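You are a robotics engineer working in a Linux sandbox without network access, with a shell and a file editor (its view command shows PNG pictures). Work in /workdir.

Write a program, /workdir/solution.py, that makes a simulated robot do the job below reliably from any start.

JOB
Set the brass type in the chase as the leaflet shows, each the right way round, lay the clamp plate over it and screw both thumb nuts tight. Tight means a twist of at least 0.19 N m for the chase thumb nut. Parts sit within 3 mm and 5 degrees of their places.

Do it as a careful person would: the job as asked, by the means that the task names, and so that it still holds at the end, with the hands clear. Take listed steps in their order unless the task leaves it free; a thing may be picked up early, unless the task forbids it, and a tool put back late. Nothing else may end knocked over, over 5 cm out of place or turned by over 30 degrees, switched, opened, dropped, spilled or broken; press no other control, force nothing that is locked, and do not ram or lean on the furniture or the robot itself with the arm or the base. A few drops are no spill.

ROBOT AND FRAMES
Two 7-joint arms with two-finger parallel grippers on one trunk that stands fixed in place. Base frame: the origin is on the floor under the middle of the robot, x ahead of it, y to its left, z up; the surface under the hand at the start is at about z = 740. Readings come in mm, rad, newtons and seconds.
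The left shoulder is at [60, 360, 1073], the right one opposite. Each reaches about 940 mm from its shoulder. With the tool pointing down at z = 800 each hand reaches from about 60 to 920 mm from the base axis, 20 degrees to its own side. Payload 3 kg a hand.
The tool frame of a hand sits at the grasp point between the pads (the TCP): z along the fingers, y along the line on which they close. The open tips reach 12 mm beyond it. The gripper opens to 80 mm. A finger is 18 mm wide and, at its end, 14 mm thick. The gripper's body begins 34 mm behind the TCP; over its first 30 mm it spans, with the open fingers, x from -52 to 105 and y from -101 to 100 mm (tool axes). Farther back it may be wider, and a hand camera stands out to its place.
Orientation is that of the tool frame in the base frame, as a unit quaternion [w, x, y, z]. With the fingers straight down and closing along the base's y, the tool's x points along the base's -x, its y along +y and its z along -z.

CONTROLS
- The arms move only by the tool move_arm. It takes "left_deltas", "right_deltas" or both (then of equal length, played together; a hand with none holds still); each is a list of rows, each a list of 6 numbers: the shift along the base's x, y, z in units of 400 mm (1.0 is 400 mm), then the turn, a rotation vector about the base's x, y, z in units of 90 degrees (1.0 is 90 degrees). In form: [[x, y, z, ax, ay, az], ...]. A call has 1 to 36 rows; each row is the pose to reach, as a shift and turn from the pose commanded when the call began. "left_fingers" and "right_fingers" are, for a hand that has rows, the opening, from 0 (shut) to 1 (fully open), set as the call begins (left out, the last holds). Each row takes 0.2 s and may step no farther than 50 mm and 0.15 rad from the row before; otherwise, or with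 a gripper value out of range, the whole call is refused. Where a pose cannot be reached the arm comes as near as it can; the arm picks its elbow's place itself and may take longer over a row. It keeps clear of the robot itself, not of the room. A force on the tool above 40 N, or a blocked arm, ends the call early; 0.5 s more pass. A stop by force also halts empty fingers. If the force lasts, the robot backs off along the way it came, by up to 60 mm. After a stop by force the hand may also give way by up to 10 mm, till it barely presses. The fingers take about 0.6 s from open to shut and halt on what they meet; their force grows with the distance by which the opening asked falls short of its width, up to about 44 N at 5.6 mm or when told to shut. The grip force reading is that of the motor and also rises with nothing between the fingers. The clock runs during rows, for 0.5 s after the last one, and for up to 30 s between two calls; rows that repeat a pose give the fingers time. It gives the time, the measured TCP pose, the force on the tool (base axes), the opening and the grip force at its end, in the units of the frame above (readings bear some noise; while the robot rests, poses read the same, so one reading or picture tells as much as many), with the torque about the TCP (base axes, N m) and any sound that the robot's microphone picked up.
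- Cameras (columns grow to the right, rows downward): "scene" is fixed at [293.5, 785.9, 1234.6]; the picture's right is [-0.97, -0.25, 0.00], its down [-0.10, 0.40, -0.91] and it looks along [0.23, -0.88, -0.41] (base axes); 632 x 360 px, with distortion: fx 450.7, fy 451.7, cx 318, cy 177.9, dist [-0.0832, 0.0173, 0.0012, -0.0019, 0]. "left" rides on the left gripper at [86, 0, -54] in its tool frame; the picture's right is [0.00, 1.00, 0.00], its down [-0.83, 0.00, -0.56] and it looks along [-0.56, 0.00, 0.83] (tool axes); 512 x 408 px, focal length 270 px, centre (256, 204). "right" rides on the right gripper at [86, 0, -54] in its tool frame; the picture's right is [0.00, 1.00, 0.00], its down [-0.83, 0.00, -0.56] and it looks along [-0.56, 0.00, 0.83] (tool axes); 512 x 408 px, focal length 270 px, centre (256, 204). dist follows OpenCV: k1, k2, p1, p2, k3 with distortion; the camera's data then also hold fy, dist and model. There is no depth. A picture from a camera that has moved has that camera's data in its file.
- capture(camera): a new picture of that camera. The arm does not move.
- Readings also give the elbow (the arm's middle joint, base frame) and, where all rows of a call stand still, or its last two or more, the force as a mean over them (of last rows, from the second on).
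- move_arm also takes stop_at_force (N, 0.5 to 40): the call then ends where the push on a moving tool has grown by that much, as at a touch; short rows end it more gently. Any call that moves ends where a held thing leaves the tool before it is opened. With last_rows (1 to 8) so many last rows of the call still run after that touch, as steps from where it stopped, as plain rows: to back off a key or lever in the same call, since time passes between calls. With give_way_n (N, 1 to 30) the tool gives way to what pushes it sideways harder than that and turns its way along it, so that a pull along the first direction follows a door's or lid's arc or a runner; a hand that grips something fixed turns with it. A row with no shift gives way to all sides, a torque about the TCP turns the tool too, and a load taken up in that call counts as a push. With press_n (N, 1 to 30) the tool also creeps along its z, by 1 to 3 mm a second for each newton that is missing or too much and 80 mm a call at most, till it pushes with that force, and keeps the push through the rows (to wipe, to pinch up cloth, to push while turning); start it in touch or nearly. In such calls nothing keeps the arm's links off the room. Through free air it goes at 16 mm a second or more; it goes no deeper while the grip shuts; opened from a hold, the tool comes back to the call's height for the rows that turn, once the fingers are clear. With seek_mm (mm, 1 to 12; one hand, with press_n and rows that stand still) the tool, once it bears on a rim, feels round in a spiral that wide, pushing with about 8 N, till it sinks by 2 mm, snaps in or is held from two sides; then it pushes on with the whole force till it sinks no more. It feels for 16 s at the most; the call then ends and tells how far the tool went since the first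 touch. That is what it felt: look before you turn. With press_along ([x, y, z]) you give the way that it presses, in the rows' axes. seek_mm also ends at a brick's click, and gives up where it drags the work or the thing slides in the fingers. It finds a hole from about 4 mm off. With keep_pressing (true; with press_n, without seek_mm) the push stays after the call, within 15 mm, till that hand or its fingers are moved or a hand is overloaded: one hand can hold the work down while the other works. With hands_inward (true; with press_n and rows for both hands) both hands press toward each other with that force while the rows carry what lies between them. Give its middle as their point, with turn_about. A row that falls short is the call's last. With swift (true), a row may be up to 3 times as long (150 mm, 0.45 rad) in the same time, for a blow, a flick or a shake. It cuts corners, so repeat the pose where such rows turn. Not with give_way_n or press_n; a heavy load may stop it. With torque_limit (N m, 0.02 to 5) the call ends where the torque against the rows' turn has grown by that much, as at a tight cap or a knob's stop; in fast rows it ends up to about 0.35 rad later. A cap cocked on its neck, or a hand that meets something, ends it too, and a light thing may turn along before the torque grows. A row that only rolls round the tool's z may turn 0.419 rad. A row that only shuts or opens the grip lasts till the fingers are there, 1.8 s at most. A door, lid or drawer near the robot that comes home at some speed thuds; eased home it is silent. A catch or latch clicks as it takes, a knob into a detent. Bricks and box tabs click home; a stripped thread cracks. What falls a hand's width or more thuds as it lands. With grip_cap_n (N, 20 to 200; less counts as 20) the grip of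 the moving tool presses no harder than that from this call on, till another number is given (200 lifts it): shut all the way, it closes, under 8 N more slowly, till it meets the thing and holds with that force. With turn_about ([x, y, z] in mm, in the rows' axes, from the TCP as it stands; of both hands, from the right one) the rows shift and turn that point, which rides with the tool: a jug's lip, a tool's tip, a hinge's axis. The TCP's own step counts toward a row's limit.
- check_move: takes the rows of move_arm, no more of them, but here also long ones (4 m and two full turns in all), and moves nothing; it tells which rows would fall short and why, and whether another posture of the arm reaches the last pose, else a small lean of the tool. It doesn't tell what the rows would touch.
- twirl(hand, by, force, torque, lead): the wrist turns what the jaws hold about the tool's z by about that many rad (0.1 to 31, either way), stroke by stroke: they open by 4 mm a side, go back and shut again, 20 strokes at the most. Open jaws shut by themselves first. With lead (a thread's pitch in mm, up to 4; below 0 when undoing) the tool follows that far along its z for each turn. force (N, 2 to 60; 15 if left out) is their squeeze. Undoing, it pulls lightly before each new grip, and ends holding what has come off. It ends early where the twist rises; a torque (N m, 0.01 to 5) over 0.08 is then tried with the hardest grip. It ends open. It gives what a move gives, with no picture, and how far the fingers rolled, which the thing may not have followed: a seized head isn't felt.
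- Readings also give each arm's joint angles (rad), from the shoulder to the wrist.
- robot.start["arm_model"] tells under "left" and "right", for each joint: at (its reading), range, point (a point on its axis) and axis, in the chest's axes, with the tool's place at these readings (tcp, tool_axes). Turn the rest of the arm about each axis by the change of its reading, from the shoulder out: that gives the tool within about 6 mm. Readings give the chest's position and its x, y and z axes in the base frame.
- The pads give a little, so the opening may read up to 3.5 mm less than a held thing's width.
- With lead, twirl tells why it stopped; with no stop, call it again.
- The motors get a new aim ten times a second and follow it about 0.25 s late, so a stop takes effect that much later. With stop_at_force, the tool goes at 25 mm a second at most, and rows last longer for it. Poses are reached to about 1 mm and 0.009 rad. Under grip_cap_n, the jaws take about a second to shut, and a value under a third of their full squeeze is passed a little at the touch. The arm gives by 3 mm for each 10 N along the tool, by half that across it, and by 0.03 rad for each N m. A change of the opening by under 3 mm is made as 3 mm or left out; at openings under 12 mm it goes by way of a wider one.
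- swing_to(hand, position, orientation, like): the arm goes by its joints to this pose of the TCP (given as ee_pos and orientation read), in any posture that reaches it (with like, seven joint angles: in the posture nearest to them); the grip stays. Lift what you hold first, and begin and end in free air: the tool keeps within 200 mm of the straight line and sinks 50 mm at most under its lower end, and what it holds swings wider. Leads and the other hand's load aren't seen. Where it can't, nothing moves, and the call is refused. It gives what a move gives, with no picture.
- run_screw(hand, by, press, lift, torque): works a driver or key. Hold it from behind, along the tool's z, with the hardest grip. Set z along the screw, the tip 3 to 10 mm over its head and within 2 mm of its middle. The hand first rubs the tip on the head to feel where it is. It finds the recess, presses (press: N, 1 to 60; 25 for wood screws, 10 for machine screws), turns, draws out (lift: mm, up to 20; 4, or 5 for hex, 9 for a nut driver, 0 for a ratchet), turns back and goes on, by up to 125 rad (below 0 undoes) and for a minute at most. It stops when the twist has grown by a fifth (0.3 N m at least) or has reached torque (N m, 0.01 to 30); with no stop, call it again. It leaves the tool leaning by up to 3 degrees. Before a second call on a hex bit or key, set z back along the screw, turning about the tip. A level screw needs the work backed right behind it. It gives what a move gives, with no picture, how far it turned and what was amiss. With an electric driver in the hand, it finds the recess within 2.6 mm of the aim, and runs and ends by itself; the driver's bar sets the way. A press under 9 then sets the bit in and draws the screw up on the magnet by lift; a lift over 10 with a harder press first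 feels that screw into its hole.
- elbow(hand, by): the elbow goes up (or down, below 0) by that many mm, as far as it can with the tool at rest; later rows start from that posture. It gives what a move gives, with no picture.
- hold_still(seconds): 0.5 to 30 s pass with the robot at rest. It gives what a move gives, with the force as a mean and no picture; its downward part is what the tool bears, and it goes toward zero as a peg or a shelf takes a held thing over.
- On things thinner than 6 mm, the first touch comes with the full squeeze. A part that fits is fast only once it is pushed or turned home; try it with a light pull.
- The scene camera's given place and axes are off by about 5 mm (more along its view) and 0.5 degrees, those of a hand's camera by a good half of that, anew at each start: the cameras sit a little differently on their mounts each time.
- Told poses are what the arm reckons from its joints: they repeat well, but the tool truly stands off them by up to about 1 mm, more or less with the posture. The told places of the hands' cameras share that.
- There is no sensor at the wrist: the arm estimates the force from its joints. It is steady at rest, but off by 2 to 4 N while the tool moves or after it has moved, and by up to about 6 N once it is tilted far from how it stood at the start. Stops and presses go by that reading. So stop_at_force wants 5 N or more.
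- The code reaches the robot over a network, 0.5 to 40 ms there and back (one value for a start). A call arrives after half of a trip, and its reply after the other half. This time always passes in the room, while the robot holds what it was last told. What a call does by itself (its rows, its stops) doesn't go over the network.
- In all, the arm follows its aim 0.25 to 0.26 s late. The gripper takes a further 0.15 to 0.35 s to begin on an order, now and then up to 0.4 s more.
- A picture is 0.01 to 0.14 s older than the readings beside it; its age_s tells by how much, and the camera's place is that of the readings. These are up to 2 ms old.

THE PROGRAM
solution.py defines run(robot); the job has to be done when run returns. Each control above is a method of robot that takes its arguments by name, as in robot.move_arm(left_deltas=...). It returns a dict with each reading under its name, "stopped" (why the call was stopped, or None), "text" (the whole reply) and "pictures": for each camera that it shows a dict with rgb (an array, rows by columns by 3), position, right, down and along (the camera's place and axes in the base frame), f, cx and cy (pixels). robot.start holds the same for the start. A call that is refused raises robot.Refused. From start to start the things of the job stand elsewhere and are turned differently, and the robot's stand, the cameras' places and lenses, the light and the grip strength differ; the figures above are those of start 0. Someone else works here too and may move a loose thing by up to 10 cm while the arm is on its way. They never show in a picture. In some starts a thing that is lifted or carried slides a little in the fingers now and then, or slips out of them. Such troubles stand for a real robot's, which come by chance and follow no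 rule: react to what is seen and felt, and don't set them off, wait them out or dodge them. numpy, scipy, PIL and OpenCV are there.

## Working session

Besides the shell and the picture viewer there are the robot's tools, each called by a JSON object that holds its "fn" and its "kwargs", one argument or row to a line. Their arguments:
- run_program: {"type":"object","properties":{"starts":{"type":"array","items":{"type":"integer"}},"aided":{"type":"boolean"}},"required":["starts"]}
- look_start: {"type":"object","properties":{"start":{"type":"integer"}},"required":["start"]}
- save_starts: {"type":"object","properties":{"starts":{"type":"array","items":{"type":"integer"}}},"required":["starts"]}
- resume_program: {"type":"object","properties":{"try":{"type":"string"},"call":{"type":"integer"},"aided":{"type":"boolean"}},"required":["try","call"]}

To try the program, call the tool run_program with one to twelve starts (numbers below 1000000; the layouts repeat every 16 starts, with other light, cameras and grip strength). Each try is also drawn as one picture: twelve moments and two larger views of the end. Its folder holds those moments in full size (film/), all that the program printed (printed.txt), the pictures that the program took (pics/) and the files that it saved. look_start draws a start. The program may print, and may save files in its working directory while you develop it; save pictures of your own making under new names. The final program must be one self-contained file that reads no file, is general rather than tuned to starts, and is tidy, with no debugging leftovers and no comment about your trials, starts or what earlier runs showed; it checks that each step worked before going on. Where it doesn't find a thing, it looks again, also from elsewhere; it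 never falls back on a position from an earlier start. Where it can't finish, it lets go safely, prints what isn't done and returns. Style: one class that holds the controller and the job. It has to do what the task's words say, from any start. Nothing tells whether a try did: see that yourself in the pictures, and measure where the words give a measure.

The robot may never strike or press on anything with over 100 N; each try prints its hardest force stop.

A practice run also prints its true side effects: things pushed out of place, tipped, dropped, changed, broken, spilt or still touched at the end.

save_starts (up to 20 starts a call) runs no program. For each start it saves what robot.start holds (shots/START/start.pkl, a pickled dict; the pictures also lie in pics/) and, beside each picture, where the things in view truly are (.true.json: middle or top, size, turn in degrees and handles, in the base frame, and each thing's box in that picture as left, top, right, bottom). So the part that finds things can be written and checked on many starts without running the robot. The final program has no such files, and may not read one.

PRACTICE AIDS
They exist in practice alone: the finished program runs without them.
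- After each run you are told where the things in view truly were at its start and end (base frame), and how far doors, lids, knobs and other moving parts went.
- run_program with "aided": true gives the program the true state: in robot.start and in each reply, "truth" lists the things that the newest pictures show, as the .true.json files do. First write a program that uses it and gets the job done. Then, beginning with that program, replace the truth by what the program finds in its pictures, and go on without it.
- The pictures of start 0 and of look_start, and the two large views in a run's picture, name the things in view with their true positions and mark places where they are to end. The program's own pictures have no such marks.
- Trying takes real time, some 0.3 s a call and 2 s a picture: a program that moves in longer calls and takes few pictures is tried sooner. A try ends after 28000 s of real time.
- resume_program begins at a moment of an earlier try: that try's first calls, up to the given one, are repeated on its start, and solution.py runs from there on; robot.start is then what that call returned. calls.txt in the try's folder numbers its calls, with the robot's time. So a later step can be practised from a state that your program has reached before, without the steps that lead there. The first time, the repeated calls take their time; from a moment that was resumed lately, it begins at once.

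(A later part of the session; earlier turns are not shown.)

```bash
cd /workdir && sed -n 431,900p src/c_job.py; cat src/d_debug.py
```

```text
        if score > 0.85:
            self.stand_up(kind, T)
        return score > 0.85

    def refind(self, name, view):
        """Measure a thing anew from close by; it may have been moved since it was last seen."""
        kind, before = kind_of(name), self.things[name]
        turns = [before @ flat(yaw=yaw) for yaw in ((0,) if kind == "nut" else (0, -0.1, 0.1))]
        T, _ = match(view, kind, turns, 9)
        sigma = ((2, 2, 2, 0.02, 0.02, 0.08) if kind == "plate"
                 else (2, 2, 0.5, 0, 0, 0.08 * (kind != "nut")))
        T, score = fit(view, kind, T, sigma, REACHES[kind])
        if score < (0.8 if kind in WIDTH else 0.7):
            self.forget(name)
            self.scan(view)
            raise RuntimeError(f"the {kind} is not where it was")
        self.things[name], self.scores[name] = T, score

    def measure_chase(self, view):
        view = self.hide(view, self.placed)
        if self.held:
            view = without(view, self.tool @ self.in_hand, BOXES[kind_of(self.held)], 2)
        T, score = fit(view, "chase", self.chase, (1, 1, 0.3, 0, 0, 0.004), (4, 2, 1.5))
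        if score > 0.6:
            self.chases[self.hand] = T

    def measure_hold(self, view):
        """Measure how the held thing sits in the fingers, in which it may have slid."""
        kind, tool = kind_of(self.held), self.tool
        view = view if kind == "plate" else self.hide(view, set(self.placed) - {"plate"})
        before, jaw = tool @ self.in_hand, abs(self.in_hand[1, :3]).round()
        sigma = (3, 3, 3, *((0.03 if kind == "plate" else 0.005) + 0.15 * jaw))
        fits = [fit(view, kind, before, sigma, REACHES[kind])]
        for pitch in np.radians([0, -8, 8, -16, 16, -26, 26]):
            if max(score for _, score in fits) > 0.78:
                break
            T, _ = match(view, kind, [tool @ pose(turn=(0, pitch, 0)) @ self.in_hand], 12)
            fits.append(fit(view, kind, T, sigma, REACHES[kind]))
        T, score = max(fits, key=lambda f: f[1])
        if score < 0.62:
            raise RuntimeError(f"cannot see how the {kind} sits in the fingers")
        change = inv(before @ middle_of(kind)) @ T @ middle_of(kind)
        if (kind != "plate" and norm(change[:2, 3]) < 2
                and tilt_of(change) < (0.09 if kind == "nut" else 0.035)):
            # One picture tells depth and tilt less well than the grip did: take it as a plain slide.
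            T, _ = fit(view, kind, before @ flat(z=change[2, 3]), (*2 * jaw[:2], 2, 0, 0, sigma[5]),
                       REACHES[kind])
        self.in_hand = inv(tool) @ T

    # ---- taking and putting down

    def delivers(self, hand, grasp, kind, goal):
        """How hard it is for the hand to bring a thing so held to its goal in the chase."""
        swings = (-STROKE, STROKE) if kind == "nut" else (0,)
        tools = [self.chases[hand] @ goal @ flat(yaw=yaw) @ grasp.tool for yaw in swings]
        return max(self.strain(hand, T) for T in tools) if grasp.plain else np.inf

    def options(self, name, goal):
        """All ways to take a thing, the best first; those that need no second grip lead."""
        kind, points, found = kind_of(name), self.obstacles(but=name), []
        for hand, grasp in product(HANDS, grasps(kind)):
            T = self.things[name] @ grasp.spin @ grasp.tool
            strains = self.strain(hand, T), self.delivers(hand, grasp, kind, goal)
            direct = strains[1] < 1
            if strains[0] < 1 and (direct or kind != "plate"):
                cost = (grasp.cost + 6 * strains[0] + (6 * strains[1] if direct else 40)
                        + norm(T[:3, 3] - self.shoulder[hand]) / 100
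                        + abs(self.wrist(hand, T)[1]) / 2)
                found.append(SimpleNamespace(hand=hand, grasp=grasp, direct=direct, tool=T, cost=cost))
        roomy = []
        for option in sorted(found, key=lambda option: option.cost):
            if len(roomy) > 12 and option.cost > roomy[0].cost + 20:
                break
            room = self.room(option.tool, option.grasp.opening, points)
            if room > 1.5:
                option.cost += 3 * max(0, 7 - room)
                roomy.append(option)
        return sorted(roomy, key=lambda option: option.cost)

    def free_spots(self, name, near):
        """Poses on the bare table for a thing, the nearest first."""
        points = np.vstack([self.obstacles(but=name), carry(self.chase, TOPS["chase"])])
        spots = grid(380, 740, -330, 330, 30, self.table).reshape(-1, 3)
        for spot in sorted(spots, key=lambda p: sum(norm(p - T[:3, 3]) for T in near)):
            if norm((points - spot)[:, :2], axis=1).min() > (115 if name == "plate" else 50):
                yield from all_round(flat(*spot), 30)

    def stopover(self, name, option, goal):
        """A place to put a thing down from which a plain grip takes it on to its goal."""
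        kind, points = kind_of(name), self.obstacles(but=name)
        onward = [(hand, grasp) for hand, grasp in product(HANDS, grasps(kind))
                  if self.delivers(hand, grasp, kind, goal) < 0.9]
        for spot in self.free_spots(name, (option.tool, self.chase)):
            T = spot @ option.grasp.tool
            if (self.strain(option.hand, T) < 0.4 and self.room(T, 50, points) > 8
                    and any(self.strain(hand, spot @ grasp.spin @ grasp.tool) < 0.2
                            for hand, grasp in onward)):
                return spot
        return None

    @staticmethod
    def round_trip(take, put):
        return [raised(take, 60), take, raised(take, 60), raised(put, 60), put]

    def fetch(self, kind, goal):
        """End with a thing of this kind held so that it can be brought to its goal."""
        for _ in range(3):
            choices = sorted(((option, name) for name in self.find(kind)
                              for option in self.options(name, goal)[:12]), key=lambda c: c[0].cost)
            for option, name in choices:
                self.use(option.hand)
                spot = self.chase @ goal if option.direct else self.stopover(name, option, goal)
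                if spot is None:
                    continue
                if self.can_follow(self.round_trip(option.tool, spot @ option.grasp.tool)):
                    break
            else:
                raise RuntimeError(f"no hand can take the {kind}")
            self.pick(name, option.grasp)
            if option.direct:
                return name
            self.put_down(spot)
        raise RuntimeError(f"found no grip that takes the {kind} to its place")

    def pick(self, name, grasp):
        self.grip(grasp.opening)
        self.things[name] = self.things[name] @ grasp.spin
        self.travel(raised(self.things[name] @ grasp.tool, 70))
        view = self.look()
        self.refind(name, view)
        seen = self.things[name]
        self.scan(view)
        self.things[name] = seen
        self.move(backed(seen @ grasp.tool, 26))
        self.refind(name, self.look())
        T = self.things[name] @ grasp.tool
        if self.room(T, grasp.opening, self.obstacles(but=name)) < 0.5:
            raise RuntimeError(f"there is no room for the fingers at the {kind_of(name)}")
        self.take(name, T, grasp.width)
        self.lift(15)
        self.measure_hold(self.look())

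    def take(self, name, T, width):
        """Bring the open fingers down to T and close them on a thing of this width."""
        self.move(backed(T, 18))
        for _ in range(2):
            if not self.feel(T, step=5.0) or self.tool[2, 3] < T[2, 3] + 1.5:
                break
        else:
            self.forget(name)
            raise RuntimeError(f"the fingers met something on the way to the {kind_of(name)}")
        if abs(self.grip(0) - width + 0.7) > 2:
            self.forget(name)
            raise RuntimeError(f"the fingers missed the {kind_of(name)}")
        self.held, self.in_hand = name, inv(self.tool) @ self.things[name]
        self.in_hand[1, 3] = 0

    def stand_up(self, kind, T):
        """Take brass that has fallen and put it on the bare table, turned as upright as it gets."""
        points, own = self.obstacles(), carry(T, TOPS[kind])
        choices = [(grasp.cost + 8 * strain + 4 * (hand != self.hand), hand, grasp)
                   for grasp in rescues(kind, T) for hand in HANDS
                   for strain in [self.strain(hand, grasp.at)] if strain < 1]
        self.things[kind], refusals = T, 0
        try:
            for _, hand, grasp in sorted(choices, key=lambda choice: choice[0]):
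                if (self.room(grasp.at, grasp.opening, points) < 1.5
                        or gap(T @ grasp.tool, fingers(grasp.width + 2), own) < 0.4):
                    continue
                self.use(hand)
                spot = self.berth(kind, grasp)
                if spot is not None and self.can_follow(self.round_trip(grasp.at, spot @ grasp.tool)):
                    break
                refusals += 1
                if refusals > 30:
                    raise LookupError(f"no hand can stand the {kind} up")
            else:
                raise LookupError(f"no hand can take the {kind} as it lies")
            self.grip(grasp.opening)
            self.travel(backed(grasp.at, 30))
            self.take(kind, grasp.at, grasp.width)
            self.in_hand = inv(grasp.tool)
            self.lift(15)
            self.travel(raised(spot, 12) @ grasp.tool)
            self.feel(raised(spot, -5) @ grasp.tool)
            self.release()
        finally:
            if kind in self.things and not self.held:
                self.forget(kind)

    def berth(self, kind, grasp):
        """The pose in which to put down a thing so held, at a spot with room to tip it further."""
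        points = self.obstacles(but=kind)
        for pitch in np.linspace(np.clip(grasp.pitch, -0.9, 0.6), 0, 25):
            T = upright(pitch=pitch) @ inv(grasp.tool)
            T = flat(*-(T @ middle_of(kind))[:2, 3], -lowest(T, kind)) @ T
            if self.room(raised(T, self.table - 1) @ grasp.tool, grasp.opening, points[:0]):
                break
        for spot in self.free_spots(kind, (grasp.at, self.chase)):
            tools = [spot @ T @ grasp.tool, *(spot @ upright(z=22, pitch=p) for p in TIP_RANGE)]
            if all(self.strain(self.hand, tool) < 0.3 and self.room(tool, 50, points) > 8
                   for tool in tools):
                return spot @ T
        return None

    def release(self):
        """Let go, no wider than needed, and lift the hand off."""
        name, self.held = self.held, None
        if name:
            self.things[name] = self.tool @ self.in_hand
        self.grip(self.reading("gripper_width") + 10)
        self.move(backed(self.commanded, 45), step=15.0)

    def put_down(self, spot):
        self.travel(raised(spot, CARRY) @ inv(self.in_hand))
        self.move(raised(spot, 15) @ inv(self.in_hand))
        self.measure_hold(self.look())
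        self.feel(raised(spot, -3) @ inv(self.in_hand))
        name = self.held
        self.release()
        self.things[name] = spot

    def let_go(self):
        """After a mishap: put down what is held, and get the hand clear."""
        name = self.held
        if name and self.reading("gripper_width") > 8:
            try:
                grasp, points = inv(self.in_hand), self.obstacles()
                self.put_down(next(T for T in islice(self.free_spots(name, [self.tool]), 200)
                                   if self.strain(self.hand, T @ grasp) < 0.5
                                   and self.room(T @ grasp, 60, points) > 5))
                return
            except (RuntimeError, StopIteration, self.robot.Refused):
                if self.held and self.reading("gripper_width") > 8:
                    self.feel(raised(self.tool, self.table + 13 - self.tool[2, 3]))
        if name or self.tool[2, 3] < self.table + 70:
            self.release()
        if name:
            self.forget(name)

    # ---- assembling

    def steer(self):
        view = self.look()
        self.measure_hold(view)
        self.measure_chase(view)

    def bring(self, T, z, step=4.0):
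        """Ease the held thing to the pose T in the chase at height z. Tells of a touch."""
        return self.feel(self.chase @ raised(T, z - T[2, 3]) @ inv(self.in_hand), step)

    def held_pose(self):
        return inv(self.chase) @ self.tool @ self.in_hand

    def attempts(self, goal, edge, sidestep=0.0):
        """Lower the held thing to its goal past an edge at that height, nudged anew each time.

        It comes down by sidestep short of its goal, and is moved there just above the edge.
        """
        self.travel(self.chase @ flat(-sidestep, 0, CARRY - goal[2, 3]) @ goal @ inv(self.in_hand))
        self.steer()
        for dx, dy in NUDGES:
            aim = flat(-dx * np.copysign(1, goal[0, 3]), dy) @ goal
            if tilt_of(self.chase @ aim @ inv(self.in_hand) @ DOWN) > 0.33:
                raise RuntimeError(f"the {kind_of(self.held)} has turned in the fingers")
            touched = self.bring(flat(-sidestep) @ aim, edge + 9, step=5.0)
            self.steer()
            if not (touched or any(self.bring(aim, edge + z) for z in (5, 2.5))):
                self.bring(aim, goal[2, 3] - 2, step=2.0)
                yield self.held_pose()
            self.lift(max(3, edge + 9 - self.held_pose()[2, 3]))
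        raise RuntimeError(f"the {kind_of(self.held)} does not go into its place")

    def inspect(self, name, view, goal):
        """Tell whether a thing lies at its goal in the chase, and note it as placed."""
        kind = kind_of(name)
        self.placed[name], self.things[name] = goal, self.chase @ goal
        self.measure_chase(view)
        T = self.chase @ goal
        if kind == "plate":
            T, score = fit(view, kind, T, (2, 2, 3, 0.03, 0.03, 0.03), REACHES[kind])
        else:
            T, _ = match(view, kind, [T], 4)
            T, score = fit(view, kind, T, (2, 2, 0, 0, 0, 0.05 * (kind != "nut")), REACHES[kind])
        off = inv(self.chase @ goal) @ T
        self.things[name], self.placed[name] = T, inv(self.chase) @ T
        return score > 0.7 and norm(off[:3, 3]) < 2.5 and norm(turn_of(off)) < 0.06

    def review(self):
        """Check the row after a mishap, and give up on the pieces that are out of place."""
        doubtful = [kind for kind in ROW if kind in self.placed and "plate" not in self.placed]
        for view in self.circle((self.chase @ flat(z=30))[:3, 3], 160) if doubtful else []:
            doubtful = [kind for kind in doubtful if not self.inspect(kind, view, slot(kind))]
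            if not doubtful:
                break
        for kind in doubtful:
            self.things[kind] = self.chase @ slot(kind)
            self.forget(kind)

    def set_type(self, kind):
        self.fetch(kind, slot(kind))
        for T in self.attempts(slot(kind), FLOOR + 5.5, sidestep=2.5 * (kind != ROW[0])):
            if T[2, 3] < FLOOR + 2.2:
                break
        self.release()
        if not self.inspect(kind, self.look(), slot(kind)):
            raise RuntimeError(f"the {kind} does not seem to sit in its place")

    def lay_plate(self):
        sides = [self.placed[kind][1, 3] for kind in ROW]
        goal = flat(0, np.clip((max(sides) + min(sides)) / 2, -0.3, 0.3), SEAT)
        self.fetch("plate", goal)
        for T in self.attempts(goal, FLOOR + FACE):
            if T[2, 3] < SEAT + 3.5:
                break
        self.release()
        if not self.inspect("plate", self.look(), goal):
            self.forget("plate")
            raise RuntimeError("the plate does not lie flat on the chase")

    def fit_nut(self, stud):
        started = [name for name, T in self.placed.items() if apart(T, flat(stud)) < 8]
        name = started[0] if started else self.start_nut(stud)
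        self.screw_down(name)
        self.release()
        if not self.inspect(name, self.look(), flat(stud, 0, SEAT + 6)):
            raise RuntimeError("the nut is not down on the plate")
        self.tight.add(stud)

    def start_nut(self, stud):
        """Set a nut on the stud and turn it till the thread has taken. Gives its name."""
        goal = flat(stud, 0, STUD_TIP - 1)
        name = self.fetch("nut", goal)
        for T in self.attempts(goal @ flat(yaw=STROKE), STUD_TIP):
            self.move(self.chase @ T @ flat(z=-0.7, yaw=-2 * STROKE) @ inv(self.in_hand))
            if self.holds_fast():
                break
        self.placed[name] = flat(*self.held_pose()[:3, 3])
        self.things[name], self.held = self.chase @ goal, None
        return name

    def holds_fast(self):
        """A light pull shows whether the thread has taken."""
        before = self.tool[2, 3]
        self.lift(3.5, step=2.0)
        risen = self.tool[2, 3] - before
        self.lift(-2.8, step=2.0)
        return risen < 1.6

    def screw_down(self, name):
        """Turn the nut stroke by stroke, till the twist is well over what counts as tight."""
        nut = self.placed[name]
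        grasp = min((upright(z=14.5, yaw=yaw) for yaw in (0, np.pi)),
                    key=lambda T: abs(self.wrist(self.hand, self.chase @ nut @ T)[1]))
        self.grip(39)
        for stroke in range(42):
            start = self.chase @ nut @ flat(yaw=STROKE) @ grasp
            if norm(start[:3, 3] - self.tool[:3, 3]) > 8:
                self.travel(raised(start, 20))
            self.move(start)
            # Past the length of the thread, it is the fingers that slip: ask less of them.
            self.state = self.robot.twirl(hand=self.hand, by=2 * STROKE, lead=LEAD, force=60,
                                          torque=TIGHT * (1.55 if stroke < 36 else 1.2))
            self.lag = np.eye(4)
            if self.reading("gripper_width") < 28:
                self.forget(name)
                raise RuntimeError("the nut is no longer on its stud")
            if "rose to the torque" in (self.state["stopped"] or ""):
                return
            nut[2, 3] = max(nut[2, 3] - LEAD * STROKE / np.pi, SEAT + 6)
        raise RuntimeError("the nut does not get tight")

    def steps_left(self):
        steps = [("the survey of the table", len(self.chases) == 2, self.survey)]
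        steps += [(f"type {kind}", kind in self.placed, partial(self.set_type, kind)) for kind in ROW]
        steps += [("the clamp plate", "plate" in self.placed, self.lay_plate)]
        steps += [(f"the {side} nut", stud in self.tight, partial(self.fit_nut, stud))
                  for side, stud in (("right", STUD), ("left", -STUD))]
        return [(title, step) for title, done, step in steps if not done]

    def work(self):
        """Take the steps in their order; after a mishap, first put things right."""
        for troubles in range(25):
            try:
                if troubles:
                    self.let_go()
                    for kind in list(self.lost):
                        self.find(kind)
                    self.review()
                while self.steps_left():
                    self.steps_left()[0][1]()
                return
            except (RuntimeError, self.robot.Refused) as trouble:
                print(f"At {self.steps_left()[0][0]}: {trouble}")

    def run(self):
        try:
            self.work()
        except LookupError as trouble:
            print(trouble)
        try:
            if self.steps_left():
                self.let_go()
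            self.park()
        except (RuntimeError, self.robot.Refused) as trouble:
            print(trouble)
        left = ", ".join(title for title, _ in self.steps_left())
        print(f"Not done: {left}" if left else "The type is set, the plate is on, both nuts are tight.")


def run(robot):
    Typesetter(robot).run()


# ---- DEBUG SHIM
import functools, pickle, time
_LOG = open("log.txt", "w")
def six(T): return np.round(np.r_[T[:3, 3], np.degrees(turn_of(T))], 2).tolist()
def _fmt(a):
    if isinstance(a, np.ndarray) and a.shape == (4, 4): return str(six(a))
    if isinstance(a, np.ndarray): return str(np.round(a, 2).tolist()) if a.size < 10 else 'arr'
    if isinstance(a, SimpleNamespace): return f"view{a.n}" if hasattr(a, 'n') else '{' + ' '.join(f"{k}={_fmt(v)}" for k, v in vars(a).items() if k not in ('rgb','free','past_fingers')) + '}'
    if isinstance(a, (list, tuple)): return '(' + ' '.join(_fmt(b) for b in a[:4]) + ')'
    if isinstance(a, float): return f"{a:.2f}"
    return str(a)
def log(*a): print(*[_fmt(x) for x in a], file=_LOG, flush=True)
_fit = fit
_quiet = [0]
def fit(view, kind, T, sigma, reaches=(2, 1.5)):
    r = _fit(view, kind, T, sigma, reaches)
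    if not _quiet[0]: log('      fit', view, kind, r[1], 'd', inv(T) @ r[0], 'at', r[0])
    return r
_ff = fit_fallen
def fit_fallen(views, kind, near):
    t = time.time(); r = _ff(views, kind, near)
    log('      fit_fallen', [v.n for v in views], kind, r[1], r[0], 'z axis', r[0][:3, 2], 'up in thing', r[0][2, :3], 'low', lowest(r[0], kind), time.time() - t)
    return r
_fp = find_plate
def find_plate(view, table):
    r = _fp(view, table); log('      find_plate', view, r[1], r[0]); return r
def _wrap(name, quiet=False, before=True):
    f = getattr(Typesetter, name)
    @functools.wraps(f)
    def g(self, *a, **k):
        if before: log(f"[{self.state['time_s']:.0f} c{self.robot.n} {self.hand}]", name, *a, *k.items())
        _quiet[0] += quiet
        try: r = f(self, *a, **k)
        except Exception as e:
            log('   !!', name, repr(e)); raise
        finally: _quiet[0] -= quiet
        if name in ('measure_hold',): log('      in_hand', inv(self.in_hand @ np.eye(4))[:3, 3], self.in_hand, 'w', self.reading('gripper_width'))
        if name in ('bring',): log('      ->', r, self.held_pose(), self.reading('contact_force'))
        if name in ('inspect',): log('      ->', r, self.placed.get(a[0]))
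        if name in ('holds_fast', 'stopover', 'berth', 'study') or (name == 'can_follow' and not r): log('      ->', name, r)
        if name == 'calibrate_hand': log('      ->', len(r), self.fix[self.hand], self.chase)
        if name == 'survey':
            for n, T in self.things.items(): log('      ', n, T, self.scores.get(n))
        return r
    setattr(Typesetter, name, g)
for _n in ('survey', 'scan', 'seek_chase', 'seek_leaflet'): _wrap(_n, True, _n == 'survey')
for _n in 'calibrate_hand set_type lay_plate fit_nut pick put_down let_go bring inspect holds_fast start_nut stopover look_at screw_down release forget park search study stand_up berth take review'.split(): _wrap(_n)
for _n in ('measure_hold', 'can_follow'): _wrap(_n, False, False)
_look = Typesetter.look
def _look2(self):
    v = _look(self); v.n = self.robot.shots; return v
Typesetter.look = _look2
_travel = Typesetter.travel
def _travel2(self, goal):
    self.robot.travelling = True
    try: _travel(self, goal)
    finally: self.robot.travelling = False
Typesetter.travel = _travel2
def tumble(job, rng):
    job.survey()
    for kind in TEST['tumble']:
        try:
            name = job.fetch(kind, slot(kind) if kind in ROW else flat(STUD, 0, 28))
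            spot = job.chase @ flat(rng.uniform(-90, 90), rng.uniform(-55, 10)) if rng.random() < TEST.get('on', 0.5) else next(job.free_spots(name, [job.tool]))
            yaw = job.wrist(job.hand, spot)[0] + rng.uniform(-1.5, 1.5)
            job.travel(upright(*spot[:2, 3], job.table + 75, yaw))
            job.move(upright(*spot[:2, 3], job.table + 70, yaw, rng.uniform(-1.1, -0.4)) @ pose(turn=(rng.uniform(-0.35, 0.35), 0, 0)))
            job.grip(45); job.grip(0); log('   TUMBLED', kind)
        except RuntimeError as e: print('tumble setup', e)
        for _ in range(5):
            try:
                job.let_go(); job.find(kind); print(kind, 'recovered'); break
            except RuntimeError as e: print(kind, e)
            except LookupError as e: print(kind, 'FAILED', e); break
class Spy:
    def __init__(s, r): s.r = r; s.start = r.start; s.Refused = r.Refused; s.n = 0; s.shots = 0; s.job = None; s.travelling = False; s.drops = {}; s.rng = np.random.default_rng(int(r.start['left_ee_pos'][0] * 10) + (TEST or {}).get('seed', 0))
    def __getattr__(s, name):
        def f(**k):
            s.n += 1
            if name == 'move_arm' and s.job.held and s.travelling and TEST and 'drop' in TEST:
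                h = s.job.hand; rows = k[h + '_deltas']; kind = kind_of(s.job.held)
                if kind in TEST['drop'] and s.drops.get(kind, 0) < TEST.get('each', 1) and len(rows) > 4 and s.rng.random() < TEST.get('p', 0.7):
                    s.drops[kind] = s.drops.get(kind, 0) + 1
                    cut = int(s.rng.integers(max(1, len(rows) - 9), len(rows) - 3)); log('   INJECTED DROP', kind, cut, len(rows))
                    s.r.move_arm(**{h + '_deltas': rows[:cut]})
                    more = [list(np.subtract(r_, rows[cut - 1])) for r_ in rows[cut:cut + 4]]
                    s.r.move_arm(**{h + '_deltas': more, h + '_fingers': min(1, (s.job.reading('gripper_width') + 14) / 80)})
                    k = {h + '_deltas': [[0.0] * 6], h + '_fingers': 0.0}
            try: r = getattr(s.r, name)(**k)
            except s.Refused as e:
                log('   REFUSED', name, str(e)[:300]); raise
            t = r.get('text', '')
            if name == 'capture':
                s.shots += 1; j = s.job; h = k['camera']
                p = dict(r['pictures'][h]); p['rgb'] = cv2.imencode('.png', p['rgb'])[1]
                pickle.dump(dict(p, hand=h, truth=r.get('truth'), fix=j.fix[h], chase=j.chases.get(h), held=j.held, in_hand=j.in_hand, things=j.things, placed=j.placed, tool=j.tool,
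                                 reply={a: b for a, b in j.state.items() if a not in ('pictures', 'truth', 'arm_model')}), open(f'v{s.shots:03d}.pkl', 'wb'))
            elif name == 'check_move':
                if 'every row' not in t: log('   check:', t[:400])
            else:
                extra = t.split('chest axes')[-1].split('\n', 1)[1:]
                if r.get('stopped') and 'stop_at_force' not in k or extra or 'reach' in t or 'sound' in t: log(f'   c{s.n}', name, str(r.get('stopped'))[:200], extra, [l[:200] for l in t.split('\n') if 'reach' in l or 'sound' in l])
                h = s.job.hand
                if 'torque_limit' in k or (s.job.placed and not s.job.held and r[h + '_grip_force'] > 20 and name == 'move_arm' and h + '_fingers' not in k):
                    log(f'   c{s.n} turn', r[h + '_ee_pos'], r[h + '_contact_force'], r[h + '_wrist_torque'][2], r[h + '_gripper_width'], r[h + '_grip_force'])
            return r
        return f
def run(robot):
    spy = Spy(robot); spy.job = Typesetter(spy); t = time.time()
    if TEST and 'tumble' in TEST: return tumble(spy.job, spy.rng)
    spy.job.run(); log('done', time.time() - t)
```

```bash
cd /workdir && for s in 1 2 6; do echo "=== $s"; cat runs/020_start$s/printed.txt; grep -v "      fit view\|find_plate" runs/020_start$s/log.txt | cut -c1-230 | grep -n -B14 -A8 "missed the" | head -90; done
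```

```text
=== 1
sprig the fingers missed the sprig
sprig the fingers missed the sprig
sprig the fingers missed the sprig
sprig recovered
E the fingers missed the E
E the fingers missed the E
E the fingers missed the E
E recovered
nut recovered
T recovered
tea recovered
nut recovered
A recovered
33-[112 c68 right] let_go
34-[112 c68 right] release
35-[115 c70 right] forget sprig
36-[115 c70 right] search sprig
37-[115 c70 right] look_at [569.75, 81.59, 753.55] 240
38-[115 c70 right] park
39-   c73 elbow None () (right hand out of reach, approached as far as the arm can: row 1)
40-[125 c76 left] study sprig [518.0, 102.0, 753.55]
41-      fit_fallen (22 23 24 25) sprig 0.97 [508.61, 98.84, 752.53, -119.84, -12.96, -121.19] z axis [0.98, 0.22, 0.01] up in thing [1.0, -0.0, 0.01] low 739.57 1.71
42-[145 c91 left] stand_up sprig [508.61, 98.84, 752.53, -119.84, -12.96, -121.19]
43-[145 c91 left] berth sprig {cost=7.65 pitch=-1.12 width=22 opening=36.00 tool=[8.99, 0.0, 18.88, -0.0, -116.0, -0.0] at=[526.95, 102.89, 761.73, 172.14, 19.01, -38.72]}
44-      -> berth [470.0, 86.77, 742.07, -9.76, -9.76, -89.61]
45-[152 c94 left] take sprig [526.95, 102.89, 761.73, 172.14, 19.01, -38.72] 22
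46-[156 c97 left] forget sprig
47:   !! take RuntimeError('the fingers missed the sprig')
48:   !! stand_up RuntimeError('the fingers missed the sprig')
49:   !! study RuntimeError('the fingers missed the sprig')
50:   !! search RuntimeError('the fingers missed the sprig')
51-[156 c97 left] let_go
52-[156 c97 left] release
53-[159 c99 left] search sprig
54-[159 c99 left] look_at [508.61, 98.84, 752.29] 240
55-[166 c103 left] study sprig [522.0, 102.0, 752.29]
56-      fit_fallen (28 29 30 31) sprig 0.97 [508.63, 99.46, 752.71, -9.12, 89.71, 10.17] z axis [0.98, 0.21, -0.0] up in thing [-1.0, 0.01, -0.0] low 739.64 1.75
57-[186 c118 left] stand_up sprig [508.63, 99.46, 752.71, -9.12, 89.71, 10.17]
58-[186 c118 left] berth sprig {cost=7.73 pitch=-1.12 width=22 opening=36.00 tool=[-8.99, 0.0, 18.88, 152.65, -0.0, 95.39] at=[527.11, 103.38, 761.69, 172.33, 18.78, -39.93]}
59-      -> berth [470.0, 86.77, 742.07, -9.76, 9.76, 89.61]
60-[192 c121 left] take sprig [527.11, 103.38, 761.69, 172.33, 18.78, -39.93] 22
61-[196 c124 left] forget sprig
62:   !! take RuntimeError('the fingers missed the sprig')
63:   !! stand_up RuntimeError('the fingers missed the sprig')
64:   !! study RuntimeError('the fingers missed the sprig')
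65:   !! search RuntimeError('the fingers missed the sprig')
66-[196 c124 left] let_go
67-[196 c124 left] release
68-[199 c126 left] search sprig
69-[199 c126 left] look_at [508.63, 99.46, 752.29] 240
70-[206 c130 left] study sprig [522.0, 102.0, 752.29]
71-      fit_fallen (34 35 36 37) sprig 0.96 [508.42, 100.62, 752.79, -8.19, 90.17, 9.84] z axis [0.98, 0.2, -0.01] up in thing [-1.0, 0.02, -0.01] low 739.53 1.77
72-[226 c145 left] stand_up sprig [508.42, 100.62, 752.79, -8.19, 90.17, 9.84]
73-[226 c145 left] berth sprig {cost=7.77 pitch=-1.12 width=22 opening=36.00 tool=[-8.99, 0.0, 18.88, 152.65, -0.0, 95.39] at=[527.02, 104.22, 761.65, 172.83, 17.74, -40.7]}
74-      -> berth [470.0, 86.77, 742.07, -9.76, 9.76, 89.61]
75-[233 c148 left] take sprig [527.02, 104.22, 761.65, 172.83, 17.74, -40.7] 22
76-[237 c151 left] forget sprig
77:   !! take RuntimeError('the fingers missed the sprig')
78:   !! stand_up RuntimeError('the fingers missed the sprig')
79:   !! study RuntimeError('the fingers missed the sprig')
80:   !! search RuntimeError('the fingers missed the sprig')
81-[237 c151 left] let_go
82-[237 c151 left] release
83-[240 c153 left] search sprig
84-[240 c153 left] look_at [508.42, 100.62, 752.29] 240
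85-[246 c157 left] study sprig [522.0, 102.0, 752.29]
86-      fit_fallen (40 41 42 43) sprig 0.97 [508.49, 100.55, 752.96, -121.65, -10.64, -120.82] z axis [0.98, 0.19, -0.01] up in thing [1.0, -0.01, -0.01] low 739.78 1.86
87-[267 c172 left] stand_up sprig [508.49, 100.55, 752.96, -121.65, -10.64, -120.82]
88-[267 c172 left] berth sprig {cost=7.76 pitch=-1.12 width=22 opening=36.00 tool=[8.99, 0.0, 18.88, -0.0, -116.0, -0.0] at=[527.11, 103.98, 761.85, 172.88, 16.68, -40.53]}
--
114-[346 c223 left] let_go
115-[346 c223 left] release
116-[349 c225 left] forget E
117-[349 c225 left] search E
118-[349 c225 left] look_at [432.01, 10.8, 752.29] 240
119-[351 c228 left] study E [424.0, -18.0, 752.29]
120-      fit_fallen (54 55 56 57) E 0.97 [421.44, -7.64, 747.9, 55.1, 76.11, -56.86] z axis [0.3, -0.95, 0.02] up in thing [-1.0, -0.01, 0.02] low 739.37 1.69
121-[372 c243 left] stand_up E [421.44, -7.64, 747.9, 55.1, 76.11, -56.86]
122-[372 c243 left] park
123-   c246 elbow None () (left hand out of reach, approached as far as the arm can: row 1)
124-[383 c246 right] berth E {cost=7.02 pitch=-1.05 width=22 opening=36.00 tool=[-8.66, 0.0, 19.5, 155.88, -0.0, 90.0] at=[427.38, -26.03, 756.94, -129.07, 94.52, 33.65]}
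125-      -> berth [438.9, -28.09, 741.78, 4.42, 7.65, -59.89]
126-[389 c249 right] take E [427.38, -26.03, 756.94, -129.07, 94.52, 33.65] 22
127-[393 c252 right] forget E
128:   !! take RuntimeError('the fingers missed the E')
129:   !! stand_up RuntimeError('the fingers missed the E')
130:   !! study RuntimeError('the fingers missed the E')
131:   !! search RuntimeError('the fingers missed the E')
132-[393 c252 right] let_go
133-[393 c252 right] release
134-[396 c254 right] search E
135-[396 c254 right] look_at [421.44, -7.64, 753.55] 240
136-[400 c257 right] study E [426.0, -18.0, 753.55]
137-      fit_fallen (60 61 62 63) E 0.96 [421.88, -8.05, 751.0, 89.78, -64.57, 75.3] z axis [0.29, -0.94, -0.16] up in thing [0.99, 0.02, -0.16] low 738.83 1.72
138-[421 c272 right] stand_up E [421.88, -8.05, 751.0, 89.78, -64.57, 75.3]
139-[421 c272 right] berth E {cost=15.83 pitch=-1.26 width=22 opening=36.00 tool=[9.51, 0.0, 17.59, -0.0, -108.0, -0.0] at=[427.66, -26.0, 757.64, -130.23, 96.37, 32.5]}
140-      -> berth [440.0, -24.76, 743.48, 16.03, -16.03, 88.96]
141-[430 c276 right] take E [427.66, -26.0, 757.64, -130.23, 96.37, 32.5] 22
142-[434 c279 right] forget E
143:   !! take RuntimeError('the fingers missed the E')
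144:   !! stand_up RuntimeError('the fingers missed the E')
145:   !! study RuntimeError('the fingers missed the E')
146:   !! search RuntimeError('the fingers missed the E')
=== 2
sprig the fingers missed the sprig
sprig the fingers missed the sprig
sprig the fingers missed the sprig
sprig the fingers missed the sprig
sprig the fingers missed the sprig
E recovered
nut recovered
T recovered
tea recovered
nut recovered
A recovered
29-      in_hand [-1.84, 0.18, 20.95] [-1.8, -0.18, 20.95, -0.29, -179.89, -0.03] w 22.00
30-   TUMBLED sprig
31-[106 c69 left] let_go
32-[106 c69 left] release
33-[109 c71 left] forget sprig
34-[109 c71 left] search sprig
35-[109 c71 left] look_at [460.83, 123.89, 752.73] 240
36-[111 c74 left] study sprig [444.0, 108.0, 752.73]
37-      fit_fallen (23 24 25 26) sprig 0.96 [435.45, 100.79, 753.18, -41.59, 83.17, 38.29] z axis [0.63, 0.78, -0.01] up in thing [-1.0, -0.03, -0.01] low 739.64 1.75
38-[133 c89 left] stand_up sprig [435.45, 100.79, 753.18, -41.59, 83.17, 38.29]
39-[133 c89 left] berth sprig {cost=10.22 pitch=-1.05 width=22 opening=30.00 tool=[-8.66, 0.0, 19.5, 155.88, -0.0, 90.0] at=[447.5, 116.25, 761.6, 145.16, 68.73, -38.55]}
40-      -> berth [470.0, 87.8, 741.62, -6.62, 6.62, 89.82]
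41-[141 c92 left] take sprig [447.5, 116.25, 761.6, 145.16, 68.73, -38.55] 22
42-[145 c95 left] forget sprig
43:   !! take RuntimeError('the fingers missed the sprig')
44:   !! stand_up RuntimeError('the fingers missed the sprig')
45:   !! study RuntimeError('the fingers missed the sprig')
46:   !! search RuntimeError('the fingers missed the sprig')
47-[145 c95 left] let_go
48-[145 c95 left] release
49-[148 c97 left] search sprig
50-[148 c97 left] look_at [435.45, 100.79, 752.73] 240
51-[153 c101 left] study sprig [444.0, 110.0, 752.73]
52-      fit_fallen (29 30 31 32) sprig 0.95 [435.74, 100.62, 753.32, -42.76, 83.65, 38.51] z axis [0.62, 0.79, -0.03] up in thing [-1.0, -0.04, -0.03] low 739.39 1.72
53-[174 c116 left] stand_up sprig [435.74, 100.62, 753.32, -42.76, 83.65, 38.51]
54-[174 c116 left] berth sprig {cost=10.31 pitch=-1.05 width=22 opening=30.00 tool=[-8.66, 0.0, 19.5, 155.88, -0.0, 90.0] at=[447.63, 116.36, 761.44, 143.84, 69.28, -39.23]}
55-      -> berth [470.0, 87.8, 741.62, -6.62, 6.62, 89.82]
56-[182 c119 left] take sprig [447.63, 116.36, 761.44, 143.84, 69.28, -39.23] 22
57-   c121 move_arm stopped in row 4 (left hand): the force on the tool changed by as much as was asked; the commanded pose now lies on the row's line, as far along as the tool got (stopped in row 4 (left hand): the force on the tool
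58-[187 c123 left] forget sprig
59:   !! take RuntimeError('the fingers missed the sprig')
60:   !! stand_up RuntimeError('the fingers missed the sprig')
61:   !! study RuntimeError('the fingers missed the sprig')
62:   !! search RuntimeError('the fingers missed the sprig')
63-[187 c123 left] let_go
64-[187 c123 left] release
65-[190 c125 left] search sprig
66-[190 c125 left] look_at [435.74, 100.62, 752.73] 240
67-[196 c129 left] study sprig [444.0, 110.0, 752.73]
68-      fit_fallen (35 36 37 38) sprig 0.96 [435.47, 100.98, 753.41, -97.67, -49.41, -96.57] z axis [0.62, 0.78, -0.03] up in thing [1.0, 0.03, -0.03] low 739.48 1.73
69-[217 c144 left] stand_up sprig [435.47, 100.98, 753.41, -97.67, -49.41, -96.57]
70-[217 c144 left] berth sprig {cost=10.90 pitch=-1.12 width=22 opening=30.00 tool=[8.99, 0.0, 18.88, -0.0, -116.0, -0.0] at=[447.09, 116.17, 761.85, 146.64, 70.3, -34.73]}
71-      -> berth [470.0, 86.77, 742.51, -9.76, -9.76, -89.61]
72-[224 c147 left] take sprig [447.09, 116.17, 761.85, 146.64, 70.3, -34.73] 22
73-   c149 move_arm stopped in row 4 (left hand): the force on the tool changed by as much as was asked; the commanded pose now lies on the row's line, as far along as the tool got (stopped in row 4 (left hand): the force on the tool
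74-[229 c151 left] forget sprig
75:   !! take RuntimeError('the fingers missed the sprig')
76:   !! stand_up RuntimeError('the fingers missed the sprig')
77:   !! study RuntimeError('the fingers missed the sprig')
78:   !! search RuntimeError('the fingers missed the sprig')
79-[229 c151 left] let_go
80-[229 c151 left] release
81-[232 c153 left] search sprig
82-[232 c153 left] look_at [435.47, 100.98, 752.73] 240
83-[238 c157 left] study sprig [444.0, 110.0, 752.73]
84-      fit_fallen (41 42 43 44) sprig 0.95 [434.75, 101.99, 753.08, -41.36, 83.33, 37.74] z axis [0.63, 0.77, -0.01] up in thing [-1.0, -0.04, -0.01] low 739.47 1.88
85-[259 c172 left] stand_up sprig [434.75, 101.99, 753.08, -41.36, 83.33, 37.74]
86-[259 c172 left] berth sprig {cost=11.40 pitch=-1.19 width=22 opening=36.00 tool=[-9.27, 0.0, 18.25, 149.23, -0.0, 100.65] at=[446.12, 116.41, 762.1, 150.2, 70.49, -28.9]}
87-      -> berth [470.0, 85.76, 743.38, -12.9, 12.9, 89.33]
88-[267 c175 left] take sprig [446.12, 116.41, 762.1, 150.2, 70.49, -28.9] 22
89-[271 c178 left] forget sprig
90:   !! take RuntimeError('the fingers missed the sprig')
91:   !! stand_up RuntimeError('the fingers missed the sprig')
92:   !! study RuntimeError('the fingers missed the sprig')
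93:   !! search RuntimeError('the fingers missed the sprig')
94-[271 c178 left] let_go
95-[271 c178 left] release
96-[274 c180 left] search sprig
97-[274 c180 left] look_at [434.75, 101.99, 752.73] 240
98-[279 c183 left] study sprig [444.0, 110.0, 752.73]
99-      fit_fallen (47 48 49 50) sprig 0.95 [434.69, 101.86, 753.12, -97.35, -49.1, -97.61] z axis [0.63, 0.78, -0.02] up in thing [1.0, 0.04, -0.02] low 739.38 1.78
100-[300 c198 left] stand_up sprig [434.69, 101.86, 753.12, -97.35, -49.1, -97.61]
101-[300 c198 left] berth sprig {cost=11.42 pitch=-1.19 width=22 opening=36.00 tool=[9.27, 0.0, 18.25, -0.0, -112.0, -0.0] at=[445.94, 116.43, 762.07, 149.58, 70.89, -28.87]}
102-      -> berth [470.0, 85.76, 743.38, -12.9, -12.9, -89.33]
103-[308 c201 left] take sprig [445.94, 116.43, 762.07, 149.58, 70.89, -28.87] 22
104-[312 c204 left] forget sprig
105:   !! take RuntimeError('the fingers missed the sprig')
106:   !! stand_up RuntimeError('the fingers missed the sprig')
107:   !! study RuntimeError('the fingers missed the sprig')
108:   !! search RuntimeError('the fingers missed the sprig')
109-[312 c204 left] park
110-   c207 elbow None () (left hand out of reach, approached as far as the arm can: row 1)
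111-[319 c208 right] pick E {cost=2.00 plain=True width=22 opening=35 tool=[-2.0, -0.0, 20.5, -180.0, 0.0, 0.0] spin=[0.0, 0.0, 0.0, 0.0, 0.0, 0.0]}
112-[326 c213 right] take E [445.22, -138.33, 760.98, -117.13, 136.68, 0.0] 22
113-      in_hand [-2.4, 0.02, 20.14] [2.34, 0.02, 20.14, 179.99, -0.27, 0.25] w 21.60
114-   c220 move_arm None () (right hand out of reach, approached as far as the arm can: row 10 (row 10: the arm is stretched; short by 2.0 mm and 0.105 rad))
115-   TUMBLED E
116-[340 c222 right] let_go
=== 6
sprig recovered
E the fingers missed the E
E the fingers missed the E
E the fingers missed the E
E the fingers missed the E
E the fingers missed the E
tumble setup the left arm fell short
nut the left arm fell short
nut recovered
T recovered
tea recovered
nut FAILED no hand can take the nut as it lies
A recovered
73-      in_hand [-1.83, 0.08, 20.23] [1.92, 0.07, 20.22, -180.0, 0.51, 0.36] w 21.50
74-   TUMBLED E
75-[254 c164 right] let_go
76-[254 c164 right] release
77-[256 c166 right] forget E
78-[256 c166 right] search E
79-[256 c166 right] look_at [518.39, -129.19, 752.83] 240
80-[259 c169 right] study E [512.0, -86.0, 752.83]
81-      fit_fallen (42 43 44 45) E 0.96 [501.3, -84.98, 749.03, 125.98, 2.16, 125.85] z axis [1.0, -0.01, -0.0] up in thing [1.0, 0.04, -0.0] low 740.02 2.08
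82-[280 c184 right] stand_up E [501.3, -84.98, 749.03, 125.98, 2.16, 125.85]
83-[280 c184 right] berth E {cost=7.16 pitch=-1.05 width=22 opening=36.00 tool=[8.66, 0.0, 19.5, -0.0, -120.0, -0.0] at=[520.81, -84.75, 757.67, 171.75, -1.49, -46.11]}
84-      -> berth [528.9, -88.09, 741.06, 8.83, -5.1, 119.75]
85-[286 c187 right] take E [520.81, -84.75, 757.67, 171.75, -1.49, -46.11] 22
86-[290 c190 right] forget E
87:   !! take RuntimeError('the fingers missed the E')
88:   !! stand_up RuntimeError('the fingers missed the E')
89:   !! study RuntimeError('the fingers missed the E')
90:   !! search RuntimeError('the fingers missed the E')
91-[290 c190 right] let_go
92-[290 c190 right] release
93-[293 c192 right] search E
94-[293 c192 right] look_at [501.3, -84.98, 752.83] 240
95-[300 c196 right] study E [512.0, -86.0, 752.83]
96-      fit_fallen (48 49 50 51) E 0.96 [501.48, -84.92, 748.67, -1.69, 90.21, -2.44] z axis [1.0, -0.01, -0.0] up in thing [-1.0, -0.05, -0.0] low 739.57 1.71
97-[320 c211 right] stand_up E [501.48, -84.92, 748.67, -1.69, 90.21, -2.44]
98-[320 c211 right] berth E {cost=7.76 pitch=-1.12 width=22 opening=36.00 tool=[-8.99, 0.0, 18.88, 152.65, -0.0, 95.39] at=[520.4, -84.67, 757.57, 172.91, -1.64, -40.29]}
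99-      -> berth [528.39, -87.2, 741.64, 6.51, 11.27, -59.76]
100-[327 c214 right] take E [520.4, -84.67, 757.57, 172.91, -1.64, -40.29] 22
101-[331 c217 right] forget E
102:   !! take RuntimeError('the fingers missed the E')
103:   !! stand_up RuntimeError('the fingers missed the E')
104:   !! study RuntimeError('the fingers missed the E')
105:   !! search RuntimeError('the fingers missed the E')
106-[331 c217 right] let_go
107-[331 c217 right] release
108-[334 c219 right] search E
109-[334 c219 right] look_at [501.48, -84.92, 752.83] 240
110-[341 c223 right] study E [512.0, -86.0, 752.83]
111-      fit_fallen (54 55 56 57) E 0.96 [501.5, -84.83, 748.7, 126.56, 1.74, 125.76] z axis [1.0, -0.01, -0.01] up in thing [1.0, 0.03, -0.01] low 739.77 1.76
112-[362 c238 right] stand_up E [501.5, -84.83, 748.7, 126.56, 1.74, 125.76]
113-[362 c238 right] berth E {cost=7.77 pitch=-1.12 width=22 opening=36.00 tool=[8.99, 0.0, 18.88, -0.0, -116.0, -0.0] at=[520.44, -84.64, 757.57, 173.52, -1.16, -40.64]}
114-      -> berth [528.39, -87.2, 741.64, 13.01, -7.51, 119.45]
115-[368 c241 right] take E [520.44, -84.64, 757.57, 173.52, -1.16, -40.64] 22
116-[372 c244 right] forget E
117:   !! take RuntimeError('the fingers missed the E')
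118:   !! stand_up RuntimeError('the fingers missed the E')
119:   !! study RuntimeError('the fingers missed the E')
120:   !! search RuntimeError('the fingers missed the E')
121-[372 c244 right] let_go
122-[372 c244 right] release
123-[375 c246 right] search E
124-[375 c246 right] look_at [501.5, -84.83, 752.83] 240
125-[382 c250 right] study E [512.0, -84.0, 752.83]
126-      fit_fallen (60 61 62 63) E 0.96 [501.64, -84.02, 748.63, 125.79, 1.44, 125.08] z axis [1.0, -0.02, -0.01] up in thing [1.0, 0.04, -0.01] low 739.55 1.71
127-[403 c265 right] stand_up E [501.64, -84.02, 748.63, 125.79, 1.44, 125.08]
128-[403 c265 right] berth E {cost=7.77 pitch=-1.12 width=22 opening=36.00 tool=[8.99, 0.0, 18.88, -0.0, -116.0, -0.0] at=[520.57, -84.02, 757.51, 173.14, -2.67, -40.49]}
129-      -> berth [528.39, -87.2, 741.64, 13.01, -7.51, 119.45]
130-[409 c268 right] take E [520.57, -84.02, 757.51, 173.14, -2.67, -40.49] 22
131-[413 c271 right] forget E
132:   !! take RuntimeError('the fingers missed the E')
133:   !! stand_up RuntimeError('the fingers missed the E')
134:   !! study RuntimeError('the fingers missed the E')
135:   !! search RuntimeError('the fingers missed the E')
136-[413 c271 right] let_go
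137-[413 c271 right] release
138-[416 c273 right] search E
139-[416 c273 right] look_at [501.64, -84.02, 752.83] 240
140-[423 c277 right] study E [512.0, -84.0, 752.83]
141-      fit_fallen (66 67 68 69) E 0.96 [501.55, -84.16, 748.73, -1.2, 90.19, -2.94] z axis [1.0, -0.02, -0.0] up in thing [-1.0, -0.05, -0.0] low 739.63 1.82
142-[443 c292 right] stand_up E [501.55, -84.16, 748.73, -1.2, 90.19, -2.94]
143-[443 c292 right] berth E {cost=7.17 pitch=-1.05 width=22 opening=36.00 tool=[-8.66, 0.0, 19.5, 155.88, -0.0, 90.0] at=[521.08, -84.14, 757.31, 171.58, -2.71, -46.32]}
144-      -> berth [528.9, -88.09, 741.06, 4.42, 7.65, -59.89]
145-[450 c295 right] take E [521.08, -84.14, 757.31, 171.58, -2.71, -46.32] 22
146-[454 c298 right] forget E
147:   !! take RuntimeError('the fingers missed the E')
148:   !! stand_up RuntimeError('the fingers missed the E')
149:   !! study RuntimeError('the fingers missed the E')
150:   !! search RuntimeError('the fingers missed the E')
151-[454 c298 right] park
152-   c301 elbow None () (right hand out of reach, approached as far as the arm can: row 1)
153-[464 c302 left] pick nut 2 {cost=1.00 plain=True width=26 opening=40 tool=[-0.0, 0.0, 14.5, 0.0, 180.0, 0.0] spin=[0.0, 0.0, 0.0, 0.0, 0.0, -80.0]}
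154-[471 c307 left] take nut 2 [667.01, -116.42, 754.28, 115.7, 137.89, -0.0] 26
155-      in_hand [0.21, 0.12, 14.14] [0.27, -0.09, 14.14, -0.03, -179.76, 0.16] w 25.00
156-   c313 move_arm None () (left hand out of reach, approached as far as the arm can: row 8 (row 8: the arm is stretched; short by 4.0 mm and 0.052 rad))
157-[479 c313 left] let_go
158-   c314 move_arm None () (left hand out of reach, approached as far as the arm can: row 10 (row 10: joint 3 at its end (1 is at the shoulder); short by 4.0 mm and 0.0 rad))
```

```bash
cd /workdir && cat dev/lib.py dev/job.py dev/head.py; ls runs | tail -8
```

```text
import pickle,glob,sys,time
exec(open('/workdir/src/a_head.py').read()+open('/workdir/src/b_vision.py').read())
np.set_printoptions(precision=2,suppress=True,linewidth=200)
def pv(f,fix=np.eye(4)):
    p=pickle.load(open(f,'rb')); v=make_view(p,p['reply'][p['hand']+'_gripper_width'],fix); v.raw=p; v.hand=p['hand']; return v
def six(T): return np.r_[T[:3,3],np.degrees(turn_of(T))]
def overlay(v,items,scale=2):
    im=np.clip(v.rgb*np.where(v.free,1,.6)[...,None],0,255); im=(255*(im/255)**.7).astype(np.uint8)
    im=cv2.resize(im,None,fx=scale,fy=scale,interpolation=cv2.INTER_CUBIC)
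    for k,T in items:
        for q in pixels(v,carry(inv(v.eye)@T,EDGES[k][:,:3])): cv2.circle(im,tuple(int(a) for a in np.round((q+.5)*scale-.5)),0 if scale<3 else 1,(255,0,255),-1)
    return im
def save(f,im): cv2.imwrite(f,im[...,::-1])
def pv2(f):
    p=pickle.load(open(f,'rb')); p['rgb']=cv2.imdecode(p['rgb'],cv2.IMREAD_COLOR)
    v=make_view(p,p['reply'][p['hand']+'_gripper_width'],p['fix']); v.raw=p; v.hand=p['hand']; return v
def crop(v,T,items=(),half=60,scale=5,gamma=.7):
    c=pixels(v,(inv(v.eye)@T)[:3,3]); x0=int(np.clip(c[0]-half,0,512-2*half)); y0=int(np.clip(c[1]-half,0,408-2*half))
    im=np.clip(v.rgb[y0:y0+2*half,x0:x0+2*half],0,255); im=(255*(im/255)**gamma).astype(np.uint8)
    im=cv2.resize(im,None,fx=scale,fy=scale,interpolation=cv2.INTER_CUBIC)
    for k,M in items:
        P=EDGES[k][:,:3] if isinstance(k,str) else k
        for q in pixels(v,carry(inv(v.eye)@M,P)): cv2.circle(im,tuple(int(a) for a in np.round((q+.5-(x0,y0))*scale-.5)),1,(255,0,255),-1)
    return im
def sheet(ims,cols):
    ims=list(ims)
    while len(ims)%cols: ims.append(np.zeros_like(ims[0]))
    return np.vstack([np.hstack(ims[i:i+cols]) for i in range(0,len(ims),cols)])
exec(open('/workdir/dev/lib.py').read()); exec(open('/workdir/src/c_job.py').read())
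def job_from(f):
    p=pickle.load(open(f,'rb'))
    j=Typesetter(SimpleNamespace(start=p['reply'])); j.hand=p['hand']; j.things=p['things']; j.placed=p['placed']; j.chases={h:p['chase'] for h in HANDS}; j.held=p['held']; j.in_hand=p['in_hand']
    return j
import numpy as np, cv2, pickle
from scipy.spatial.transform import Rotation as Rot
DOWN = np.array([[-1.,0,0],[0,1,0],[0,0,-1]])
def ori(yaw=0,pitch=0):
    """yaw about base z; pitch>0 turns the fingers forward (away from camera side)"""
    return Rot.from_euler('z',yaw,degrees=True).as_matrix() @ Rot.from_euler('y',-pitch,degrees=True).as_matrix() @ DOWN
CAM=np.array([86,0,-54.])
class B:
    def __init__(s,robot):
        s.r=robot; s.last=robot.start; s.cmd={}
        for h in ('left','right'):
            s.cmd[h]=s.pose(h)
        s.n=0
    def pose(s,h):
        q=s.last[h+'_orientation']
        return np.array(s.last[h+'_ee_pos'],float), Rot.from_quat([q[1],q[2],q[3],q[0]]).as_matrix()
    def go(s,h,p,R=None,step=40,astep=0.14,hold=0,**kw):
        p0,R0=s.cmd[h]; p=np.array(p,float)
        if R is None: R=R0
        rv=Rot.from_matrix(R@R0.T).as_rotvec()
        n=max(1,int(np.ceil(max(np.linalg.norm(p-p0)/step,np.linalg.norm(rv)/astep))))
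        rows=[list((p-p0)*k/n/400)+list(rv*k/n/(np.pi/2)) for k in range(1,n+1)]
        rows+= [rows[-1]]*hold
        if 'fingers' in kw: kw[h+'_fingers']=kw.pop('fingers')
        s.last=s.r.move_arm(**{h+'_deltas':rows},**kw)
        s.cmd[h]=(p,R)
        if s.last['stopped'] or 'out of reach' in s.last['text']:
            print('stopped',s.last['stopped'],[l for l in s.last['text'].split('\n') if 'reach' in l]); s.cmd[h]=s.pose(h)
        return s.last
    def snap(s,h,name=None):
        r=s.r.capture(camera=h); p=r['pictures'][h]
        if name: pickle.dump(dict(p,hand=h,cmd=s.cmd[h],truth=r.get('truth'),reply={k:v for k,v in s.last.items() if k!='pictures'}),open(f'{name}.pkl','wb')); cv2.imwrite(f'{name}.png',p['rgb'][...,::-1])
        return p
    def look(s,h,target,dist,yaw=0,pitch=0,name=None):
        R=ori(yaw,pitch); al=R@np.array([-0.563,0,0.8265])
        c=np.array(target)-al*dist
        s.go(h,c-R@CAM,R,hold=3)
        return s.snap(h,name)
    def cam_at(s,h,c,yaw,pitch,name):
        R=ori(yaw,pitch); s.go(h,np.array(c,float)-R@CAM,R,hold=3); return s.snap(h,name)
def say(b,h,tag):
    r=b.last; R=b.pose(h)[1]
    print(tag,r['time_s'],np.round(r[h+'_ee_pos'],1).tolist(),round(np.degrees(np.arctan2(-R[0,1],R[1,1])),1),'F',r[h+'_contact_force'],'M',r[h+'_wrist_torque'],'w',r[h+'_gripper_width'],'g',r[h+'_grip_force'],(r['stopped'] or '')[:50])
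def tr(b,h,name,first=False):
    for t in b.r.capture(camera=h)['truth']:
        if name in t['name']:
            print('   ',t['centre'],t['yaw'],t['tilt'],t['foot_top_z'],{k:v for k,v in t.items() if k not in ('name','centre','yaw','tilt','foot_top_z','size')})
            if first: break
def tail(b): return b.last['text'].split('chest axes')[1].split('\n',1)[1:]
016_start5
017_start0
017_start5
018_start0
019_start5
020_start1
020_start2
020_start6
```

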